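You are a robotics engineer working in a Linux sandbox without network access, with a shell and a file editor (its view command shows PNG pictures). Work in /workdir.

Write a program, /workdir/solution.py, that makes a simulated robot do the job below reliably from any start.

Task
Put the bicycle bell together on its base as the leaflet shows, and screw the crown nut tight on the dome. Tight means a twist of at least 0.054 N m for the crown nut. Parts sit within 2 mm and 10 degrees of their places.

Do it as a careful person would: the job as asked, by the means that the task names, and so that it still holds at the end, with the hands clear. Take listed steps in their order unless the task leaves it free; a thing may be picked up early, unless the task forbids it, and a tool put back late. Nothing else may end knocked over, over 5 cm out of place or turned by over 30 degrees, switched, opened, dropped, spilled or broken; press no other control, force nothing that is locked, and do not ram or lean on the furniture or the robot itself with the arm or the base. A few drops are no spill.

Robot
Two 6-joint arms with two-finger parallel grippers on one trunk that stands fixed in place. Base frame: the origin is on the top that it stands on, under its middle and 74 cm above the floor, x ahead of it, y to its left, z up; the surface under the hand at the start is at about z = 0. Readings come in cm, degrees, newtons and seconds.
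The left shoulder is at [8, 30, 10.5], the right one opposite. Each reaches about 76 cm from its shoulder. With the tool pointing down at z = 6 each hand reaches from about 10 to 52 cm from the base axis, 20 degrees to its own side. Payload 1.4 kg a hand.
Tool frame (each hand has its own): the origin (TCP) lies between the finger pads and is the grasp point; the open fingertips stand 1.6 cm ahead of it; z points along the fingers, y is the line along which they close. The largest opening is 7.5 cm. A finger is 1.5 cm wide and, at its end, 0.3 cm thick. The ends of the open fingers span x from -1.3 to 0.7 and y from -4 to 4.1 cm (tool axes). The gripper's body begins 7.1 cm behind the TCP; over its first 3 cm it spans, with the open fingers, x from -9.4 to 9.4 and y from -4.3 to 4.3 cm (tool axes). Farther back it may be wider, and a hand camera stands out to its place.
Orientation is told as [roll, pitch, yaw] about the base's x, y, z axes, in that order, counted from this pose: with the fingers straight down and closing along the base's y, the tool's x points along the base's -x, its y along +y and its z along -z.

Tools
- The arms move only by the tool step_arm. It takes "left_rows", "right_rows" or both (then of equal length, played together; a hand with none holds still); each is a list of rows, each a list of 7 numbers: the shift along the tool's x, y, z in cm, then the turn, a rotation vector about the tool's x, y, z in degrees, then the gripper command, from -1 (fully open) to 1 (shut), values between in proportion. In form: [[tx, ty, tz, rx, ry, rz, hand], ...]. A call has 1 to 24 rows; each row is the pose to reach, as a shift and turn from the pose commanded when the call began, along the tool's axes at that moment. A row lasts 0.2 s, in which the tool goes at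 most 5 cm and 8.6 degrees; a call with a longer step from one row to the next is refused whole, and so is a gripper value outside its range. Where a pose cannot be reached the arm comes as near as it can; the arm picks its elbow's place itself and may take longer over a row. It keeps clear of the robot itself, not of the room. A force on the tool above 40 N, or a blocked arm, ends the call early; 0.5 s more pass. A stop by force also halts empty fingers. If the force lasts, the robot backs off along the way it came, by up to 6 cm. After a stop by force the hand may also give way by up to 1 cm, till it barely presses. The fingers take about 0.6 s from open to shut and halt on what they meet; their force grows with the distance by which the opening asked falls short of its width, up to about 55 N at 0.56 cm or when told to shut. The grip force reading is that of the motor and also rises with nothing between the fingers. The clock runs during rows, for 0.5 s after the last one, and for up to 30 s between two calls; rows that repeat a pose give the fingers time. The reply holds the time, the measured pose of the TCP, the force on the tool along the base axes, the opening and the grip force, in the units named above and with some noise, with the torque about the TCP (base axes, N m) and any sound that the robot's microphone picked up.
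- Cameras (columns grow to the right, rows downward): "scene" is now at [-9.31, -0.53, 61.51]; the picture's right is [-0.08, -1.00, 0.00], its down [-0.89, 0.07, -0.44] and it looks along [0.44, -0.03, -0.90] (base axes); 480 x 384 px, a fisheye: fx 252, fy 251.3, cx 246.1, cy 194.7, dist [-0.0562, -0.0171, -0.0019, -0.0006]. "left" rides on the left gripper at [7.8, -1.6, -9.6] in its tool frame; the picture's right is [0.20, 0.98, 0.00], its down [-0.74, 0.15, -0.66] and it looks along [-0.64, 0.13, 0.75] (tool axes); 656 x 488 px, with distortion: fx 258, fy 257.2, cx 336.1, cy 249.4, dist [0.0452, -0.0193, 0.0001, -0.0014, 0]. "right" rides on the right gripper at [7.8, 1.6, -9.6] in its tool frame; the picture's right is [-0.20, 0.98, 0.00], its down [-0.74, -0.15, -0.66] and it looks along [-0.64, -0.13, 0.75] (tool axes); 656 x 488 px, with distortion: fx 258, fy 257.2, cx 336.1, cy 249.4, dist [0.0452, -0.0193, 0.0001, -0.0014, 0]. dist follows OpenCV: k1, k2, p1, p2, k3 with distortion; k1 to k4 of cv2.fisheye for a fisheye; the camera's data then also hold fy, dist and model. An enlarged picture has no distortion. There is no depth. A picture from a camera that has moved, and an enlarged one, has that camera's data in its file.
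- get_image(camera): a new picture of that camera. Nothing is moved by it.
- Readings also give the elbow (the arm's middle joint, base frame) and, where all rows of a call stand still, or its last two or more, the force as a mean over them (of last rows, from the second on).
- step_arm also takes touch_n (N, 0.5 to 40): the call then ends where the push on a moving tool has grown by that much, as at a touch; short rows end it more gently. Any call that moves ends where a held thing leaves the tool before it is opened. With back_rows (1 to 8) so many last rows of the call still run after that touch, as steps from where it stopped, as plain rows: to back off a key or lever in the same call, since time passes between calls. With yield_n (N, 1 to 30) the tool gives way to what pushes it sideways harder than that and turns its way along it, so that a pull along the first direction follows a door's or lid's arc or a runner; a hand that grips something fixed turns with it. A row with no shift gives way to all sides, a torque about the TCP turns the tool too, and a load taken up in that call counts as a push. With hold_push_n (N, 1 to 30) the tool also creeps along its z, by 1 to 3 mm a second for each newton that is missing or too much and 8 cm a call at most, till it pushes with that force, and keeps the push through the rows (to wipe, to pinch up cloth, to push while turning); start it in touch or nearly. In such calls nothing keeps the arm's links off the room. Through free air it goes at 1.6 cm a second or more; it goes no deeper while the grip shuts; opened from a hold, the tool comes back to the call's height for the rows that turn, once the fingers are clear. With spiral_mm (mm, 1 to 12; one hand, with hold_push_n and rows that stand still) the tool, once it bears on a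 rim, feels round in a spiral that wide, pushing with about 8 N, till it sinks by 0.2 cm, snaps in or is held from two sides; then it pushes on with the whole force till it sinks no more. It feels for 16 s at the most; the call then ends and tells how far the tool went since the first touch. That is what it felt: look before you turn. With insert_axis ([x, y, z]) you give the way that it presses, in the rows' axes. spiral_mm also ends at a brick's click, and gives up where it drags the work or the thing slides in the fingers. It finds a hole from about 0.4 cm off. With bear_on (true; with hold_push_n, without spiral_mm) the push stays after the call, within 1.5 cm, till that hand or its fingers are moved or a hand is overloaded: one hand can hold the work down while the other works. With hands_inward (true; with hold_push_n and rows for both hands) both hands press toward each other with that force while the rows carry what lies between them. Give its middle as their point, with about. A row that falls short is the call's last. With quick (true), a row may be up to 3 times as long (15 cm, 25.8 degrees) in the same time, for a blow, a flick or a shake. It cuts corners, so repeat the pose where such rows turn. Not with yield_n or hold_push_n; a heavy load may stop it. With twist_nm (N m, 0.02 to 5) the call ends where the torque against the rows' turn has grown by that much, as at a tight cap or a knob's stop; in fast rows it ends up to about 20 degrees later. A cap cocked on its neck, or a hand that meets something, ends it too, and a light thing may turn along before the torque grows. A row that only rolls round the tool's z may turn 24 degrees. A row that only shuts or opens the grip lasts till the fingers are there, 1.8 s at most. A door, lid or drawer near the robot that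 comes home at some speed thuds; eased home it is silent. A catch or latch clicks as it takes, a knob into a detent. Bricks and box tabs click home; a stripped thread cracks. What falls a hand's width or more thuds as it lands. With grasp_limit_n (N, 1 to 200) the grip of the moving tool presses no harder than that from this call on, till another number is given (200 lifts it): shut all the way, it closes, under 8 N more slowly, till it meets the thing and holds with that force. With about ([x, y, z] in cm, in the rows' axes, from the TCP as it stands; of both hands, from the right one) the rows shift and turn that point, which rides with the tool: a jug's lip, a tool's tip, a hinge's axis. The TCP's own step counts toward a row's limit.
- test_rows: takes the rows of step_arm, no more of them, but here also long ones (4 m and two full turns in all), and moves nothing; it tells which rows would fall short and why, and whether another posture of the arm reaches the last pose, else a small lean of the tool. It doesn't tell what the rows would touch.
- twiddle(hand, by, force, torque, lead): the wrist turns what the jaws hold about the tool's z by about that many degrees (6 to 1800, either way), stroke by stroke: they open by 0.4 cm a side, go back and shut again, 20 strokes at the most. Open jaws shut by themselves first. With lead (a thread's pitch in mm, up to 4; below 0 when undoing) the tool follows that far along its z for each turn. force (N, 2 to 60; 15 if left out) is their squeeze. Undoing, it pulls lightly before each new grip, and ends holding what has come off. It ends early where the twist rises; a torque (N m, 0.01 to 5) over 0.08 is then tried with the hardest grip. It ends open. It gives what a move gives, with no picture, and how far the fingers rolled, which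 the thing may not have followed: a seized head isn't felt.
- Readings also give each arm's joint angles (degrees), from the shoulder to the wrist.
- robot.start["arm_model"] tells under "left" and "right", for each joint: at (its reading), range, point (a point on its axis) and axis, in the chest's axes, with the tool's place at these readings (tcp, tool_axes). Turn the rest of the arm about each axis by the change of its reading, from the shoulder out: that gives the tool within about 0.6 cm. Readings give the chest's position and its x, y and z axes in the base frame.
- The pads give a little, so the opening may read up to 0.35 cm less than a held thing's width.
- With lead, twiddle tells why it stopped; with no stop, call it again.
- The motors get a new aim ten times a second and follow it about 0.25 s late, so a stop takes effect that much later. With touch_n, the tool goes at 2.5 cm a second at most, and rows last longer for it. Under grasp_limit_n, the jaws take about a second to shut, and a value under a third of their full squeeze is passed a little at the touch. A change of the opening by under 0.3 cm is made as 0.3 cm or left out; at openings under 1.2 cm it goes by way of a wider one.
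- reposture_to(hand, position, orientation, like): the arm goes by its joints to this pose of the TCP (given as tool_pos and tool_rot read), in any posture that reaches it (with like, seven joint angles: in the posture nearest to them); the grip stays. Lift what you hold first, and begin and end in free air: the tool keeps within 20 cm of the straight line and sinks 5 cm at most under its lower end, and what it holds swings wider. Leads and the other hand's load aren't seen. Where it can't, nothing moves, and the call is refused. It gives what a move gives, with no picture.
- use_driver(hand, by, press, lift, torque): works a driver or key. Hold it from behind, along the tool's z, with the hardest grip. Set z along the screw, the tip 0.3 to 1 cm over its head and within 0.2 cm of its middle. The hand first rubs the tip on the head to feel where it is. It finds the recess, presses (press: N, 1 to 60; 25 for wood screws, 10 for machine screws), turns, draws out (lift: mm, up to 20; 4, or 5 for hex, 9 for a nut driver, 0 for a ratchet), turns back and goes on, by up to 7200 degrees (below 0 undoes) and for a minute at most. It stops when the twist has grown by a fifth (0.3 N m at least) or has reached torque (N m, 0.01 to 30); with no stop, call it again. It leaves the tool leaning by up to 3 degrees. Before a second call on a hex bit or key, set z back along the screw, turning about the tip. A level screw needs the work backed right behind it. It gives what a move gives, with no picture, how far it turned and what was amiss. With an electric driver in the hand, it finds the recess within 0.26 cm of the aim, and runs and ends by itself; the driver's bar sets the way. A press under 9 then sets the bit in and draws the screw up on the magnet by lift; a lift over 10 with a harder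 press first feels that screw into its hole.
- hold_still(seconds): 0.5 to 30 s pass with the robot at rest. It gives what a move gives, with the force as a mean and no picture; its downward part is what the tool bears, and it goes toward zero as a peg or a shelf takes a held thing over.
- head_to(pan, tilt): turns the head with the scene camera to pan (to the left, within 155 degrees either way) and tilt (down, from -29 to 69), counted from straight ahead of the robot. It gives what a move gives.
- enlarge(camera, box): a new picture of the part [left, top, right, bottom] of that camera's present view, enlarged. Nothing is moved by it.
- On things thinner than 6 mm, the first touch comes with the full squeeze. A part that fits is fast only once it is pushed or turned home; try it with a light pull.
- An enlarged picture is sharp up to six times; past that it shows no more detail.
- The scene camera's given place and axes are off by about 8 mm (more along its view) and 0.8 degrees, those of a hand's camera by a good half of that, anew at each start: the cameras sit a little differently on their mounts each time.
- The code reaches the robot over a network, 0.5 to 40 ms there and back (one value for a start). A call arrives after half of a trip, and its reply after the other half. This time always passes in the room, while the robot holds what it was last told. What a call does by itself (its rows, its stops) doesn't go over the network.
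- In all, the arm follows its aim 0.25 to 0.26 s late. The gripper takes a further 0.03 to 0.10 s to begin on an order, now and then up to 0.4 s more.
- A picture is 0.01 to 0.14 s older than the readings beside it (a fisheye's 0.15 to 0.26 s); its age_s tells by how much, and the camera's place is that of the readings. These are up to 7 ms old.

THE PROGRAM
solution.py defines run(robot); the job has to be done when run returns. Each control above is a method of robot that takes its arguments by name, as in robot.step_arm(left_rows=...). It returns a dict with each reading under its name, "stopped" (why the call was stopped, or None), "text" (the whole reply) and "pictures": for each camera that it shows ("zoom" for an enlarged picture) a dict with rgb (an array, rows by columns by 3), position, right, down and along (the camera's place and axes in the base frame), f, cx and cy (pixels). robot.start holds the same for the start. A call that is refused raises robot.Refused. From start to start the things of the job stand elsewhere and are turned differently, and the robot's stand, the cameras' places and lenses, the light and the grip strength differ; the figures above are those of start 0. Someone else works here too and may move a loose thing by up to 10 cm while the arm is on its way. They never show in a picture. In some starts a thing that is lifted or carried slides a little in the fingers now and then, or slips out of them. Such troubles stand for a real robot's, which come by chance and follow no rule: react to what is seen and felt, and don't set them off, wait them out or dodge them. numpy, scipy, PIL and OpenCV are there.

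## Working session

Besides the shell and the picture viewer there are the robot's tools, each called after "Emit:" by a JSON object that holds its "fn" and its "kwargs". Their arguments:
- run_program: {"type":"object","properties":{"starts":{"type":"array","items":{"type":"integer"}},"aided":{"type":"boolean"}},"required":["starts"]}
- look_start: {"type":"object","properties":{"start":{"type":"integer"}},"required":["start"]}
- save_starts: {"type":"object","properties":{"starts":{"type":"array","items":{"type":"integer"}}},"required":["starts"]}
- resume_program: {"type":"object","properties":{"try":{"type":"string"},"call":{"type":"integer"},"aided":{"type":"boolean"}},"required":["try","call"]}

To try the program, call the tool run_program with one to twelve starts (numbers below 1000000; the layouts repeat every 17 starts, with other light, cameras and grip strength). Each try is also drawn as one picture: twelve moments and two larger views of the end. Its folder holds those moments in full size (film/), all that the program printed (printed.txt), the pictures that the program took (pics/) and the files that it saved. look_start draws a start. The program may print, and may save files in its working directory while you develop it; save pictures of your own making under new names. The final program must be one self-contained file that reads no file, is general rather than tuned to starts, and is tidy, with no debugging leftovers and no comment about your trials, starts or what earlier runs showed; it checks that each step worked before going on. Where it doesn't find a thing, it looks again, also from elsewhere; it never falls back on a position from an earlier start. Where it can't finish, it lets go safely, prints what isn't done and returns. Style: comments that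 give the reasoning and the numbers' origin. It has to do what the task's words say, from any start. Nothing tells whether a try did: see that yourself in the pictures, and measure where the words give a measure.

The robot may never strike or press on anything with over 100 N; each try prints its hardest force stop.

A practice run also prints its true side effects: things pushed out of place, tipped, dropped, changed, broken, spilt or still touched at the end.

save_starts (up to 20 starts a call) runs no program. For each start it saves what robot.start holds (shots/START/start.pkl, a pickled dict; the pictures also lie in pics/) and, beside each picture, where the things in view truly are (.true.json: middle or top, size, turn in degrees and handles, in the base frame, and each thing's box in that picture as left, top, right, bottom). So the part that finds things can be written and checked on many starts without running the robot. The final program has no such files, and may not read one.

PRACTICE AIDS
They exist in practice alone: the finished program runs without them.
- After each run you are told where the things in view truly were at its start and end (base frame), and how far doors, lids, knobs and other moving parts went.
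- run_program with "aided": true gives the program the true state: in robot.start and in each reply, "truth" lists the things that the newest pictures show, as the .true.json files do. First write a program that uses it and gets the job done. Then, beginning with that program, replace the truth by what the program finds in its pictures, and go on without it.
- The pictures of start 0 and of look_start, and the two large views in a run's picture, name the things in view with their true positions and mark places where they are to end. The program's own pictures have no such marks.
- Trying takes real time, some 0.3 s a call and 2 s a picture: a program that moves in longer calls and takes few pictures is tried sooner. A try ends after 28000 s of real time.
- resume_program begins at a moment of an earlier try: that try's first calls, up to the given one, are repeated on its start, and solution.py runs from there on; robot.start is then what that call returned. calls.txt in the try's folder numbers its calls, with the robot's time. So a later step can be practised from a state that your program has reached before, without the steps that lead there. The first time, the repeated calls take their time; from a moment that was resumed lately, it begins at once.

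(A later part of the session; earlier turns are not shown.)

```bash
cd /workdir && cat src/40_arm.py
```

```text
# ----------------------------------------------------------------------------------------------
# The arms: their kinematics, what their readings get wrong, and their moves.
# ----------------------------------------------------------------------------------------------

class Trouble(Exception):
    """A step didn't work out."""


class NoWay(Trouble):
    """A hand can't get somewhere, and hasn't tried."""


class Lost(Trouble):
    """A part is nowhere to be seen."""


class Chain:
    """An arm's joints as robot.start gives them. Its methods work on many poses at once."""

    def __init__(self, start, side):
        model, chest = start["arm_model"][side], pose(start["chest position"], np.transpose(start["chest axes"]))
        used = norm(model["axis"], axis=1) > 0.5
        self.rest, self.limits = np.array(model["at"])[used], np.array(model["range"])[used]
        self.points = apply(chest, np.array(model["point"])[used])
        self.axes = unit(np.array(model["axis"])[used] @ chest[:3, :3].T)
        self.tool = chest @ pose(model["tcp"], Rotation.from_matrix(np.transpose(model["tool_axes"])).as_matrix())
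        self.crosses = np.cross(np.eye(3), self.axes[:, None])

    def forward(self, angles):
        """The tool's poses, and a point on each joint's axis and that axis."""
        turns = np.radians(np.atleast_2d(angles) - self.rest)[..., None, None]
        spins = np.eye(3) + np.sin(turns) * self.crosses + (1 - np.cos(turns)) * (self.crosses @ self.crosses)
        T, points, axes = np.tile(np.eye(4), (len(turns), 1, 1)), [], []
        for spin, point, axis in zip(spins.swapaxes(0, 1), self.points, self.axes):
            points.append(T[:, :3, :3] @ point + T[:, :3, 3])
            axes.append(T[:, :3, :3] @ axis)
            T[:, :3, :3] = T[:, :3, :3] @ spin
            T[:, :3, 3] = points[-1] - T[:, :3, :3] @ point
        return T @ self.tool, np.stack(points, 1), np.stack(axes, 1)

    def guess(self, poses):
        """The first and the last joint are nearly upright, so they follow the bearing and the yaw."""
        angles = np.tile(self.rest, (len(poses), 1))
        swing = np.degrees(np.arctan2(*(poses[:, :2, 3] - self.points[0, :2]).T[::-1]))
        angles[:, 0] += swing
        angles[:, -1] += wrap(swing - yaw_of(poses @ inv(self.tool)))
        return angles

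    def inverse(self, poses, near=None):
        """Joint angles in the posture of the start, by Newton's method; NaN where there are none."""
        poses = np.reshape(poses, (-1, 4, 4))
        angles, busy = self.guess(poses) if near is None else near.copy(), np.arange(len(poses))
        for _ in range(25):
            T, points, axes = self.forward(angles[busy])
            turn = Rotation.from_matrix(poses[busy, :3, :3] @ T[:, :3, :3].swapaxes(1, 2)).as_rotvec()
            miss = np.c_[poses[busy, :3, 3] - T[:, :3, 3], 10 * turn]
            J = np.concatenate([np.cross(axes, T[:, None, :3, 3] - points), 10 * axes], 2)
            step = np.linalg.solve(J @ J.swapaxes(1, 2) + 1e-3 * np.eye(6), J @ miss[..., None])[..., 0]
            angles[busy] += np.degrees(step * 0.4 / np.maximum(np.abs(step).max(1, keepdims=True), 0.4))
            busy = busy[norm(miss, axis=1) > 1e-2]
            if not len(busy):
                break
        angles[busy] = np.nan
        return self.rest + wrap(angles - self.rest)

    def leeway(self, angles):
        """The degrees that the tightest joint has left."""
        return np.nan_to_num(np.minimum(angles - self.limits[:, 0], self.limits[:, 1] - angles).min(-1), nan=-99)


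class Arm:
    """One arm. Poses given to it and told by it are true ones, unless they are called readings or aims.

    The readings' errors are learnt by a Kalman filter from every sight of the bell's base. Its state
    holds an offset for each joint, a shift and turn of the whole arm, one of the hand, and the play
    of the joints, which is forgotten as the arm moves. With their spreads as below, that tells the
    hand's place to about 0.5 mm and 0.15 degrees.
    """

    SPREAD = np.array([0.5, 0.5, 0.7, 3.0, 1.5, 2.0, 2.0, 1.5, 0.3, 0.8, 0.6, 2.0,
                       0.1, 0.1, 0.2, 0.4, 0.4, 0.4, 0.06, 0.06, 0.04, 0.15, 0.15, 0.15])
    PLAY = slice(18, 24)

    def __init__(self, robot, side):
        self.robot, self.side, self.chain = robot, side, Chain(robot.start, side)
        self.state, self.covariance = np.zeros(24), np.diag(self.SPREAD ** 2)
        self.lens, self.cast = robot.start["pictures"][side], np.zeros(2)
        self.outward = np.sign(self.chain.points[0, 1])
        self.angles = None
        self.read(robot.start)
        self.aim, self.opening = self.reading, 7.5
        self.mount = inv(self.reading) @ camera_pose(self.lens)

    def read(self, reply):
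        turn = Rotation.from_euler("xyz", reply[self.side + "_tool_rot"], degrees=True).as_matrix()
        self.reading = pose(reply[self.side + "_tool_pos"], turn @ FINGERS_DOWN)
        self.width, self.force = reply[self.side + "_gripper_width"], np.array(reply[self.side + "_ft_force"])
        self.twist = -self.reading[:3, 2] @ reply[self.side + "_ft_torque"]
        before, self.angles = self.angles, self.chain.inverse(self.reading)[0]
        if before is not None:
            kept = np.ones(24)
            kept[self.PLAY] = np.exp(-norm(self.angles - before) / 8.0)
            self.state *= kept
            self.covariance = self.covariance * np.outer(kept, kept) + np.diag(self.SPREAD ** 2 * (1 - kept ** 2))

    def ends(self, state):
        """The errors of the whole arm and of the hand, as poses."""
        shoulder = self.chain.points[0]
        return (pose(shoulder + state[6:9] + state[18:21], state[9:12]) @ pose(-shoulder),
                pose(state[12:15], state[15:18] + state[21:24]))

    def poses_at(self, angles, state=None):
        state = self.state if state is None else state
        whole, hand = self.ends(state)
        return whole @ self.chain.forward(angles + state[:6])[0] @ hand

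    def angles_for(self, poses):
        whole, hand = self.ends(self.state)
        return self.chain.inverse(inv(whole) @ np.array(poses) @ inv(hand)) - self.state[:6]

    def leeway(self, angles):
        """The degrees that the tightest joint has left: its motor, and its link, which is known 1 degree less well."""
        leeway = self.chain.leeway(angles)
        k = np.nonzero(leeway > 0)[0]
        if len(k):
            links = self.chain.inverse(self.poses_at(angles[k]), angles[k])
            leeway[k] = np.minimum(leeway[k], self.chain.leeway(links) - 1.0)
        return leeway

    @property
    def tool(self):
        return self.poses_at(self.angles)[0]

    def solid(self, angles=None):
        """The hand and, roughly, the links."""
        angles = self.angles if angles is None else angles
        joints = self.chain.forward(angles)[1][0]
        solid = (fingers(self.width) + block(BODY_LOW, BODY_HIGH)).at(self.poses_at(angles)[0])
        for start, end in zip(joints[:4], joints[1:5]):
            solid += tube(start, end, ARM_RADIUS)
        return solid.mute()

    def doubt(self, shift, yaw):
        """Allows for the base, which poses are counted from, to have moved on the table by about that much."""
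        self.covariance[[6, 7, 11], [6, 7, 11]] += np.square([shift, shift, yaw])

    def learn(self, bell, fit):
        """Takes in that the base, whose pose is `bell`, seemed to be at fit.T."""
        seen = inv(self.tool) @ fit.T
        for _ in range(2):
            def miss(state):
                return offset(bell, self.poses_at(self.angles, state)[0] @ seen)
            H = np.stack([miss(self.state + step) - miss(self.state) for step in np.eye(24) * 0.01], 1) / 0.01
            gain = self.covariance @ H.T @ inv(H @ self.covariance @ H.T + 2 * fit.covariance)
            self.state = self.state - gain @ miss(self.state)
            self.covariance = self.covariance - gain @ H @ self.covariance

    def look(self, point, span):
        picture = enlarged(self.robot, self.side, self.lens, self.tool @ self.mount, self.cast, point, span)
        if picture is None:
            raise Trouble(f"{np.round(point)} is out of the {self.side} camera's view")
        return picture

    def aim_for(self, T):
        aim = self.chain.forward(self.angles_for(T))[0][0]
        if np.isnan(aim).any():
            raise NoWay(f"the {self.side} hand can't reach {np.round(T[:3, 3], 1)}")
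        return aim

    def send(self, control, aims, **options):
        """Hands aims to one of the robot's controls, as rows."""
        grip = float(np.clip(1 - self.opening / 3.75, -1, 1))
        rows = [[*map(float, offset(self.aim, aim)), grip] for aim in aims]
        try:
            return control(**{self.side + "_rows": rows}, **options)
        except self.robot.Refused as refusal:
            raise Trouble(f"a move was refused: {refusal}") from None

    def shortfall(self, aims):
        """The robot's own word on why the arm wouldn't get through the aims; empty if it would."""
        text = self.send(self.robot.test_rows, aims[::-(len(aims) // 24 + 1)][::-1])["text"]
        note("oracle", text)
        return text if "fall short" in text else ""

    def play(self, aims, opening=None, **options):
        """Sends the motors through the aims, one a row."""
        self.opening = self.opening if opening is None else opening
        for first in range(0, len(aims), 24):
            reply = self.send(self.robot.step_arm, aims[first:first + 24], **options)
            self.read(reply)
            self.aim = aims[first:first + 24][-1]
            if reply["stopped"] or "out of reach" in reply["text"]:
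                note("stopped", reply["text"])
                self.aim = self.reading
                raise Trouble(f"the {self.side} hand stopped short ({reply['stopped'] or 'out of reach'})")

    def path(self, corners, pace=3.0):
        """Aims that lead straight, in joint angles, from corner to corner, by about `pace` cm a row at the most."""
        aims, here = [], self.chain.inverse(self.aim)[0]
        for corner in corners:
            fine = self.chain.forward(np.linspace(here, corner, 9))[0]
            steps = np.array([offset(a, b) for a, b in zip(fine, fine[1:])])
            # A row may go 5 cm and 8.6 degrees; 2 degrees count as 1 cm.
            rows = int(8 * max(norm(steps[:, :3], axis=1).max(), norm(steps[:, 3:], axis=1).max() / 2) / pace) + 1
            aims += list(self.chain.forward(np.linspace(here, corner, rows + 1)[1:])[0])
            here = corner
        return aims + aims[-1:]

    def swing(self, aims):
        """A move through free air, where the hand comes to rest within 0.2 cm and 0.8 degrees of its aim.

        If it is a little further off, the robot has trimmed the aim; if it is much further, it has met something.
        """
        self.play(aims)
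        lag = offset(self.reading, self.aim)
        note("lag", lag)
        if norm(lag[:3]) > 2.0:
            self.aim = self.reading
            raise Trouble(f"the {self.side} hand was held up on its way")
        self.aim = self.reading @ pose(np.clip(lag[:3], -0.2, 0.2), np.clip(lag[3:], -0.8, 0.8))

    def glide(self, aim, pace=2.0):
        """A short move to an aim, straight in the room."""
        way = offset(self.aim, aim)
        rows = int(max(norm(way[:3]), norm(way[3:]) / 2) / pace) + 1
        self.play([self.aim @ pose(way[:3] * k / rows, way[3:] * k / rows) for k in range(1, rows + 1)] + [aim])

    def nudge(self, shift, turn=(0, 0, 0), pivot=None, pace=2.0):
        """Moves the hand by so much, along and about the room's axes.

        The hand's lag behind its aim is kept, as friction needs it, but no more of it than makes about
        6 N: the arm gives 1 mm for 2 N downward and for 0.7 N sideways.
        """
        tool, lag = self.tool, self.aim[:3, 3] - self.reading[:3, 3]
        goal = shifted(swung(tool, tool[:3, 3] if pivot is None else pivot, turn), shift)
        aim = self.aim_for(goal) @ inv(self.reading) @ self.aim
        self.glide(shifted(aim, np.clip(lag, (-0.6, -0.6, -0.3), (0.6, 0.6, 1.5)) - lag), pace)

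    def settle(self, T, point, tolerance=0.03, pace=2.0):
        """Moves until the tool's `point` is where pose T has it; friction leaves each move about 1 mm off."""
        for attempt in range(6):
            here = apply(self.tool, point)
            miss, turn = apply(T, point) - here, rotvec(T[:3, :3] @ self.tool[:3, :3].T)
            if norm(miss) < tolerance and norm(turn) < 0.6:
                break
            self.nudge(miss * (1.0 if attempt == 0 else 0.7), turn * (norm(turn) > 0.4), here, pace)

    def open_to(self, opening):
        self.play([self.aim] * 3, min(opening, 7.5))

    def grasp(self, force):
        self.play([self.aim] * 3, 0.0, grasp_limit_n=force)
```

```bash
cd /workdir && cat src/55_plan.py src/50_room.py src/25_parts.py
```

```text
# ----------------------------------------------------------------------------------------------
# Choosing a hand, a grip and a way.
# ----------------------------------------------------------------------------------------------

MOST_LEAN = 43.0  # beyond that, the gripper's body comes lower than its fingertips


class Hold:
    """A way to hold a part: `held` is its pose in the tool's axes, `start` and `goal` are its poses before and after.

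    `play` is how much wider than the part the fingers are as they come down around it.
    """

    def __init__(self, arm, part, grip, start, goal, merit):
        self.arm, self.part, self.start, self.goal, self.merit = arm, part, start, goal, merit
        self.held, self.width, self.play = inv(part.grips[grip]), part.widths[grip], TAKE_PLAY

    @property
    def tool(self):
        """The tool's pose for taking the part."""
        return self.start @ inv(self.held)

    @property
    def place(self):
        return self.arm.tool @ self.held

    @property
    def firm(self):
        """Whether the opening is that of the part; the pads give by about 0.1 cm."""
        return abs(self.arm.width + 0.1 - self.width) < 0.32

    def found_at(self, T):
        """Takes in a new sight of the part: the hand follows its place and heading, but not the less certain lean."""
        spot = apply(inv(self.held), TIP * UP)
        before, now = apply(self.start, spot), apply(T, spot)
        tool = shifted(swung(self.tool, before, rotvec(T @ inv(self.start)) * UP), now - before)
        self.start, self.held = T, inv(tool) @ T


def rate_tools(room, arm, part, tools, widths, play, lift, most_lean=MOST_LEAN, slack=0.0):
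    """How good each pose of the tool is for taking or leaving the part; -inf where it can't be had.

    The hand has to reach that pose and one `lift` above it. With `slack`, the fingers may brush things.
    """
    merits, lean = np.full(len(tools), -np.inf), angle_between(tools[:, :3, 2], -UP)
    k = np.nonzero(lean < most_lean)[0]
    k = k[room.headroom(tools[k], widths[k] + play) > 0.03 - slack]
    if not len(k):
        return merits
    angles = arm.angles_for(tools[k])
    leeway = np.minimum(arm.leeway(angles), arm.leeway(arm.angles_for(shifted(tools[k], UP * lift))))
    k, angles, leeway = (values[leeway > 1.5] for values in (k, angles, leeway))
    if not len(k):
        return merits
    # The fingertips may come close to what lies below them, but should keep off what lies beside them.
    low, beside, above = (room.gaps(shifted(tools[k], UP * h), widths[k], widths[k] + play, part.name)
                          for h in (0, 0.25, 1.2))
    low, beside = np.minimum(low, room.headroom(tools[k], widths[k] + play)), np.minimum(beside, above)
    merit = 4.0 * (np.minimum(beside, 0.25) + np.minimum(low, 0)) + 0.04 * np.minimum(leeway, 12) - 0.015 * lean[k]
    free = (np.minimum(low, beside - 0.02) > 0.02 - slack) & (link_gaps(arm, angles, room.cloud()) > 0)
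    merits[k] = np.where(free, merit, -np.inf)
    return merits


def rate_grips(room, arm, part, poses, usable, play, lift, slack=0.0):
    """The same for each usable grip of the part, in each of its poses."""
    merits = np.full((len(part.grips), len(poses)), -np.inf)
    tools = (poses[None] @ part.grips[usable, None]).reshape(-1, 4, 4)
    widths = np.repeat(part.widths[usable], len(poses))
    merits[usable] = rate_tools(room, arm, part, tools, widths, play, lift, slack=slack).reshape(-1, len(poses))
    return merits


class Picks:
    """All the ways in which the hands can take a part from where it lies."""

    def __init__(self, room, arms, part, start, play=TAKE_PLAY, slack=0.0):
        self.room, self.part, self.starts, self.play = room, part, start @ part.spins, play
        usable = np.ones(len(part.grips), bool)
        self.merits = {arm: rate_grips(room, arm, part, self.starts, usable, play, 1.5, slack) for arm in arms}
        self.shunned = {arm: np.zeros(self.merits[arm].shape, bool) for arm in arms}

    def shun(self, arm, tool, for_good=False):
        """Makes the ways within 1.5 cm and 25 degrees of one that has failed count less; the second time, not at all."""
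        D = inv(tool) @ self.starts[None] @ self.part.grips[:, None]
        like = (norm(D[..., :3, 3], axis=-1) < 1.5) & (np.einsum("...ii", D) > 2 + 2 * np.cos(np.radians(25)))
        self.merits[arm][like] -= np.where(self.shunned[arm][like] | for_good, np.inf, 1.0)
        self.shunned[arm] |= like

    def best(self, holds):
        """The best of the holds, with as much play as there is room for; or None."""
        hold = max((hold for hold in holds if hold.merit > -np.inf), key=lambda hold: hold.merit, default=None)
        if hold:
            plays = np.linspace(self.play, 1.4, 4)
            tools, wide = np.array([shifted(hold.tool, 0.25 * UP)] * 4), hold.width + plays
            gaps = np.minimum(self.room.gaps(tools, hold.width, wide, self.part.name), self.room.headroom(tools, wide))
            hold.play = plays[gaps >= min(gaps[0], 0.25)].max()
        return hold

    def for_goal(self, goal, lift, usable=True):
        """The best way to bring the part to that pose with one grip, or None."""
        part, goals, holds = self.part, goal @ self.part.spins, []
        for arm, taking in self.merits.items():
            putting = rate_grips(self.room, arm, part, goals, (taking.max(1) > -np.inf) & usable, RELEASE_PLAY, lift)
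            # With the fingers closing along x, the other hand's camera sees between them from the side.
            putting += 0.3 * np.abs(part.grips[:, :3, 1] @ goals[:, 0, :3].T)
            merits = taking.max(1) + putting.max(1) - part.flaws
            k = merits.argmax()
            holds.append(Hold(arm, part, k, self.starts[taking[k].argmax()], goals[putting[k].argmax()], merits[k]))
        return self.best(holds)

    def for_turning(self):
        """The best way to take the part so as to lay it down again, upright or nearer to that; or None."""
        holds, lean = [], angle_between(self.part.grips[:, :3, 2], -UP)
        for arm, taking in self.merits.items():
            merits = taking.max(1) - self.part.flaws - 0.01 * lean - 0.1 * np.maximum(lean - MOST_LEAN, 0)
            k = merits.argmax()
            holds.append(Hold(arm, self.part, k, self.starts[taking[k].argmax()], None, merits[k]))
        return self.best(holds)


def free_spots(room, part):
    """Up to four level places with room around them, near the middle of both hands' reach."""
    spots = np.array(list(product(np.arange(16, 40, 2.0), np.arange(-24, 25, 2.0), [0.0])))
    around = spots[:, None] + at_height(circle(part.size / 2 + 1.5, n=8), 0)
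    floors = room.floor(around)
    spots[:, 2] = floors[:, 0]
    things = room.cloud(part.name)
    free = cKDTree(things[things[:, 2] < 12, :2]).query(spots[:, :2])[0] - part.size / 2
    merits = np.where((np.ptp(floors, axis=1) == 0) & (free > 1.5), np.minimum(free, 5), -np.inf)
    # The gripper's body, which passes at about the base's height, needs 12 cm around the post to turn freely.
    merits += 0.5 * np.minimum(norm((spots - room.bell[:3, 3])[:, :2], axis=1), 12) - 0.2 * norm(spots[:, :2] - (28, 0), axis=1)
    chosen = []
    while len(chosen) < 4 and merits.max() > -np.inf:
        chosen.append(spots[merits.argmax()])
        merits[norm(spots - chosen[-1], axis=1) < 7] = -np.inf
    return chosen


def put_downs(room, hold):
    """Poses of the tool for laying a held part down, as upright as the hand can turn it. The best one comes first."""
    arm, part, tool = hold.arm, hold.part, inv(hold.held)
    # Over the last 25 degrees a part falls upright by itself. If more are left, the hand leans further,
    # which lets the part drop by up to 4 cm; it then tips onto another face.
    lean = angle_between(tool[:3, 2], -UP)
    most = 37.0 if lean < 37 + 25 else 55.0
    tool = pose(turn=unit(turn_between(tool[:3, 2], -UP)) * max(lean - most, 0)) @ tool
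    dots = apply(tool @ hold.held, part.dots)
    low = min(dots[:, 2].min(), hand_corners(tool[None], hold.width + RELEASE_PLAY)[..., 2].min())
    tool = shifted(tool, -np.r_[dots.mean(0)[:2], low - 0.15])
    tools = np.array([level(*spot, yaw) @ tool for spot in free_spots(room, part) for yaw in range(0, 360, 20)])
    merits = np.concatenate([rate_tools(room, arm, part, batch, np.full(18, hold.width), RELEASE_PLAY, 1.5, most + 1)
                             for batch in tools.reshape(-1, 18, 4, 4)] or [[]])
    return [tools[k] for k in np.argsort(-merits, kind="stable") if merits[k] > -np.inf]


def within_reach(arm, T):
    """Joint angles for the pose, leaning the fingers outward about their tips as far as the wrist's limit asks."""
    tip = apply(T, TIP * UP)
    axis = unit(np.cross(tip - arm.chain.points[0], UP))
    angles = arm.angles_for([pose(tip, axis * lean) @ pose(-tip) @ T for lean in np.arange(0, 40, 1.5)])
    good = arm.leeway(angles) > 1.0
    if not good.any():
        raise NoWay(f"the {arm.side} hand can't reach {np.round(tip, 1)}")
    return angles[good.argmax()]


def raised(arm, angles, height):
    """The posture with the shoulder turned up until the TCP is at that height; that never hits the wrist's limit."""
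    options = angles - np.outer(np.arange(0, 60, 1.0), np.eye(6)[1])
    high = arm.poses_at(options)[:, 2, 3] >= height
    return options[high.argmax() if high.any() else -1]


def free_ways(room, arm, goal, load=None):
    """Free ways to the goal posture, as corners in joint angles: straight, or over and before the things between."""
    here = arm.angles
    if room.path_gap(arm, [here, goal], load) > 0:
        yield [goal]
    for back, height in product((0, 5, 12), (7, 10, 13, 16, 20)):
        ends, tops = [], []
        try:
            for T in arm.poses_at([here, goal]):
                # The leaflet stands behind everything else, so a way nearer to the robot passes it.
                T, nearer = shifted(T, UP * np.clip(height - T[2, 3], 0, 7)), (-np.clip(T[0, 3] - 22, 0, back), 0, 0)
                ends.append(within_reach(arm, T))
                tops.append(raised(arm, within_reach(arm, shifted(T, nearer)), height))
        except NoWay:
            continue
        way = [ends[0], *tops, ends[1], goal]
        if room.path_gap(arm, [here] + way, load) > 0:
            yield way


# ----------------------------------------------------------------------------------------------
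# What stands in the way, and how far a hand keeps from it.
# ----------------------------------------------------------------------------------------------


def outside(*beyond):
    """The distance from a convex body, given how far a point lies beyond each of its faces."""
    beyond = np.stack(beyond)
    return np.sqrt((np.maximum(beyond, 0) ** 2).sum(0)) + np.minimum(beyond.max(0), 0)


def box_gap(points, low, high):
    return outside(*np.moveaxis(np.maximum(low - points, points - high), -1, 0))


def hand_gap(points, narrow, wide):
    """The distance of points, in the tool's axes, from a hand whose fingers move between two openings."""
    x, y, z = np.moveaxis(points, -1, 0)
    back, inner, outer = (np.interp(z, FINGER[:, 0], FINGER[:, k]) for k in (1, 2, 3))
    # The fingers' ends are said to reach x = 0.7; the factors allow for the slant of the back and outer faces.
    finger = outside(z - TIP, FINGER[0, 0] - z, x - 0.7, 0.75 * (back - x), narrow / 2 + inner - np.abs(y),
                     0.95 * (np.abs(y) - wide / 2 - outer))
    return np.minimum(finger, box_gap(points, BODY_LOW, BODY_HIGH))


def hand_corners(tools, wide):
    """The corners of the fingers' ends and of the gripper's body, for each pose."""
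    ends = np.array([(x, y * side, z) for z, back, _, y in FINGER[-3:] for x in (back, FRONT) for side in (1, -1)])
    ends = ends + np.broadcast_to(wide, len(tools))[:, None, None] * np.sign(ends) * (0, 0.5, 0)
    body = np.broadcast_to(list(product(*zip(BODY_LOW, BODY_HIGH + UP))), (len(tools), 8, 3))
    return np.concatenate([ends, body], 1) @ tools[:, :3, :3].swapaxes(1, 2) + tools[:, None, :3, 3]


def in_axes_of(poses, points):
    return ((points - poses[:, None, :3, 3]) @ poses[:, :3, :3]).astype(np.float32)


def link_gaps(arm, angles, points):
    """How far the forearm and wrist keep from the points, for each set of joint angles."""
    joints = arm.chain.forward(angles)[1]
    spots = np.concatenate([joints[:, 2:5], (joints[:, 2:3] + joints[:, 3:4]) / 2], 1)
    return cKDTree(thinned(points, 1.5)).query(spots)[0].min(1) - ARM_RADIUS


class Room:
    """The things around the hands, each as a cloud of points."""

    def __init__(self):
        self.clouds = {"mast": MAST.dots(1.0)}
        self.board = self.bell = None

    def floor(self, points, inset=0.0):
        """The height of the board or the table under each point."""
        on_board = (np.abs(apply(inv(self.board), points)[..., :2]) < BOARD_HALF - inset).all(-1)
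        return np.where(on_board, BOARD_TOP - TABLE_TOP, 0.0)

    def bearer(self, points, inset=0.0):
        """The same, with the board's pegs and the base's plinth."""
        heights, on_board = self.floor(points, inset), apply(inv(self.board), points)[..., :2]
        for x, y, radius, top in PEGS:
            heights += top * (norm(on_board - (x, y), axis=-1) < radius - inset / 6)
        on_plinth = (np.abs(apply(inv(self.bell), points)[..., :2]) < PLINTH[:2] - inset).all(-1)
        return np.where(on_plinth, PLINTH[2] - TABLE_TOP, heights)

    def grounded(self, part, T, eye):
        """The pose, slid along the line of sight to the nearest place where something bears the part.

        One picture tells little about distance. Things count as 0.3 cm smaller than they are, so that a
        part which lies against them isn't taken to lie on them.
        """
        shifts = np.outer(np.arange(-2.0, 2.0, 0.04), unit(apply(T, part.middle) - eye))
        points = apply(T, part.dots[::2]) + shifts[:, None]
        free = (points[..., 2] - self.bearer(points, 0.3)).min(1)
        borne = shifts[(free >= 0) & (free < 0.04)]
        return shifted(T, borne[norm(borne, axis=1).argmin()]) if len(borne) else T

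    def leanings(self, part, T):
        """The turns from pose T that let the part's centre sink the lowest, there or 0.6 cm to any side; and none."""
        centre = apply(T, part.dots.mean(0))
        turns = np.array([(*turn, 0) for lean in range(4, 37, 3) for turn in circle(lean)] + [(0, 0, 0)])
        dots = (apply(T, thinned(part.dots, 0.25)) - centre) @ Rotation.from_rotvec(-turns, degrees=True).as_matrix()
        found = [turns[-1]]
        for shift in np.r_[[(0, 0)], circle(0.3, n=6), circle(0.6, n=6)]:
            heights = (self.bearer(dots + centre + np.r_[shift, 0]) - dots[..., 2]).max(1)
            if norm(turns[heights.argmin()] - found, axis=1).min() > 6:
                found.append(turns[heights.argmin()])
        return found

    def cloud(self, without=None):
        return np.concatenate([points for name, points in self.clouds.items() if name != without])

    def headroom(self, tools, wide):
        """How far the hand's lowest corner is above the floor, for each pose."""
        corners = hand_corners(tools, wide)
        return (corners[..., 2] - self.floor(corners)).min(1)

    def gaps(self, tools, narrow, wide, without=None):
        """For poses that lie close together, how far the fingers keep from all things; the body keeps 0.5 cm more."""
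        tips = tools[:, :3, 3] + TIP * tools[:, :3, 2]
        points = self.cloud(without)
        points = points[points[:, 2] > tips[:, 2].min() - 1.0]
        far = norm(points - tips.mean(0), axis=1)
        points = np.concatenate([points[far < 4.5], thinned(points[far < 24], 0.8)])
        narrow, wide = (np.broadcast_to(w, len(tools))[:, None].astype(np.float32) for w in (narrow, wide))
        gaps = []
        for k in range(0, len(tools), 50):
            seen = in_axes_of(tools[k:k + 50], points)
            gap = hand_gap(seen, narrow[k:k + 50], wide[k:k + 50]) - np.clip(-0.25 * (seen[..., 2] + 3), 0, 0.5)
            gaps.append(gap.min(1, initial=9.0))
        return np.concatenate(gaps)

    def clearance(self, arm, angles, load=None):
        """The least distance of hand, load and arm from all things, for each set of joint angles."""
        tools = arm.poses_at(angles)
        gaps = np.minimum(self.headroom(tools, arm.width), link_gaps(arm, angles, self.cloud()))
        points = thinned(self.cloud(load and load.part.name), 0.5)
        for k, tool in enumerate(tools):
            seen = apply(inv(tool), points[norm(points - tool[:3, 3], axis=1) < 23])
            gaps[k] = hand_gap(seen, arm.width, max(arm.width, arm.opening)).min(initial=gaps[k])
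            if load:
                dots = load.part.dots
                gaps[k] = box_gap(apply(inv(load.held), seen), dots.min(0), dots.max(0)).min(initial=gaps[k])
        return gaps

    def path_gap(self, arm, corners, load=None):
        """By how much straight lines in joint angles keep further from all things than the 1.2 cm they should."""
        angles = np.concatenate([np.linspace(a, b, int(np.abs(b - a).max() / 1.5) + 3)
                                 for a, b in zip(corners, corners[1:])])
        gaps = self.clearance(arm, angles, load)
        # Where the path begins or ends close to something, it only has to come no closer.
        way = np.r_[0, np.cumsum(norm(np.diff(arm.poses_at(angles)[:, :3, 3], axis=0), axis=1))]
        wanted = np.minimum(1.2, np.minimum(gaps[0] - 0.15 + 0.2 * way, gaps[-1] - 0.15 + 0.2 * (way[-1] - way)))
        return (gaps - wanted).min()

# Colours, as bounds on log(red / green), log(blue / green) and the log of the brightness over that of
# the surroundings. The board's wood has these values; the table's are about (0.2, -0.2).
WOOD = (0.235, -0.36)
RED, BLUE = [(0.55, -9, -9), (9, 9, 9)], [(-9, 0.08, -9), (-0.06, 9, 9)]
BRASS, CREAM = [(-0.1, -9, -9), (0.55, -0.48, 9)], [(-0.08, -0.27, 0.15), (0.2, 0.08, 9)]
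BLACK, GREY = [(-0.15, -0.3, -9), (0.24, 0.2, -0.2)], [(-0.2, -0.13, -9), (0.14, 0.3, 0.05)]
CHROME = [(-9, -0.15, -0.2), (0.11, 9, 9)]
TAKE_PLAY, RELEASE_PLAY = 0.7, 0.4  # how much wider than a part the fingers are before and after holding it


class Part:
    """A part, the ways it can lie, and the ways to hold it and to put it in.

    spins: how many turns about its z leave it looking the same; two_faced: so does turning it over.
    holds: (point between the pads, yaw of the hand, width, rolls of the hand) in the part's frame.
    depths: how far the fingertips may pass that point, the best one first.
    holes: where its holes lie. rise: how far above its seat it meets the pins' tops.
    drop: how far above its seat it is let go, so that the fingertips stay off what lies below.
    """

    def __init__(self, name, solid, colour, spins, holds, depths, holes, rise, drop, two_faced=False):
        self.name, self.solid, self.colour, self.rise, self.drop = name, solid, colour, rise, drop
        self.middle, self.size, self.round, self.two_faced = solid.middle(), solid.size(), spins > 2, two_faced
        self.holes = at_height(np.array(holes, float), 0.0)
        self.spins = np.array([level(0, 0, 0, 360.0 * k / spins) for k in range(spins)])
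        self.dots = solid.dots(0.1 if self.size < 5 else 0.25)
        self.girth = 0.85 * np.sqrt(np.ptp(self.dots, axis=0)[:2].prod())
        grips, hull = [], thinned(self.dots, 0.2)
        for rank, (point, yaw, width, rolls) in enumerate(holds):
            for roll, depth, pitch in product(rolls, depths, range(-180, 180, 5)):
                # The flat end of a finger has its middle 0.06 from the TCP.
                grip = hand_pose(point, yaw, pitch, roll) @ pose((-0.06, 0, depth - TIP))
                if hand_gap(apply(inv(grip), hull), width + 0.4, width + TAKE_PLAY).min() > 0:
                    grips.append((grip, width, 0.1 * rank + 0.02 * abs(roll) + 2.0 * (depths[0] - depth)))
        self.grips, self.widths, self.flaws = map(np.array, zip(*grips))
        # It can rest on those faces of its hull that its centre lies over.
        planes = ConvexHull(np.unique(solid.triangles.reshape(-1, 3), axis=0) - self.dots.mean(0)).equations
        planes = planes[np.argsort(-planes[:, 3])]
        stable = np.array([(planes[:, :3] @ (-p[3] * p[:3]) + planes[:, 3]).max() < 1e-4 for p in planes])
        self.rests = self.unlike([UP, *-planes[stable, :3]])

    def unlike(self, ups):
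        """Of directions in the part's frame, those that differ by over 25 degrees from all before them."""
        kept = []
        for up in ups:
            alike = self.spins[:, :3, :3] @ up
            if (up[2] > -0.1 or not self.two_faced) and all(angle_between(alike, other).min() > 25 for other in kept):
                kept.append(unit(up))
        return kept

    def lying(self, up, yaws=None):
        """Its poses with that direction of its own up, its middle over the origin and its lowest point at z = 0."""
        T = pose(turn=turn_between(up, UP)) @ pose(-self.middle)
        if yaws is None:
            period = 360.0 / len(self.spins) if abs(up[2]) > 0.99 else 360.0
            yaws = np.arange(0, period, min(10.0, period / 3))
        return np.array([level(0, 0, -apply(T, self.dots)[:, 2].min(), yaw) @ T for yaw in yaws])

    def like(self, T, other):
        """The pose that looks the same as T and is turned the least from the other one."""
        if self.round:
            return T @ level(0, 0, 0, yaw_of(inv(T) @ other))
        options = T @ self.spins
        return options[np.einsum("nij,ij->n", options[:, :3, :3], other[:3, :3]).argmax()]


def kit():
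    """The parts in the leaflet's order."""
    centre, square, rolls = [(0, 0)], [0], (0, 6, -6, 11, -11)
    pad = [((-2.645, 0, z), yaw + half, width, square) for z, yaw, width in ((0.5, 0, 1.4), (0.7, 90, 0.91))
           for half in (0, 180)]
    coil = [((x, 0, 0.3), 0, 0.58, rolls) for x in (0, 0.3, -0.3, 0.6, -0.6)]
    return [
        Part("thumb lever", lever_solid(), RED, 1, pad, (0.38, 0.2), centre, PIN_TOP, 0.08),
        Part("lever spring", spring_solid(), BLACK, 2, coil + [((0, 0, 0.1), 90, 3.22, square)], (0.18, 0.12),
             [(-SPRING_EYE, 0), (SPRING_EYE, 0)], HOOK_TOP - 0.255, 0.08),
        Part("double gear", gear_solid(), CREAM, 26, [((0, 0, 0.45), 0, 1.8, square)], (0.2, 0.12), centre, PIN_TOP, 0.12),
        Part("keeper link", link_solid(), BLUE, 2,
             [((0, 0, 0.16), 90, 2.88, square)] + [((x, 0, 0.16), 0, 0.77, square) for x in (0.9, -0.9)], (0.2, 0.12),
             [(-LINK_EYE, 0), (LINK_EYE, 0)], PIN_TOP - 0.6, 0.12, two_faced=True),
        Part("rotor arm", rotor_solid(), GREY, 2, [((0, 0, 1.15), 0, 1.11, square), ((0, 0, 1.15), 90, 4.31, square)],
             (0.3, 0.15), centre, POST_TOP, 0.2),
        *[Part(name, ring_solid(), BRASS, 24, [((0, 0, 0.18), 0, 1.3, square)], (0.22, 0.12), centre, 0.6, 0.15,
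               two_faced=True) for name in ("first striker ring", "second striker ring")],
        Part("bell dome", dome_solid(), CHROME, 24, [((0, 0, 0.55), 0, 5.8, square)], (0.38, 0.25), centre, 0.9, 0.1),
        Part("crown nut", nut_solid(), BRASS, 24, [((0, 0, 0.55), 0, 1.42, square)], (0.38, 0.25), centre,
             POST_TOP - NUT_SEAT, THREAD_TOP - NUT_SEAT),
    ]
```

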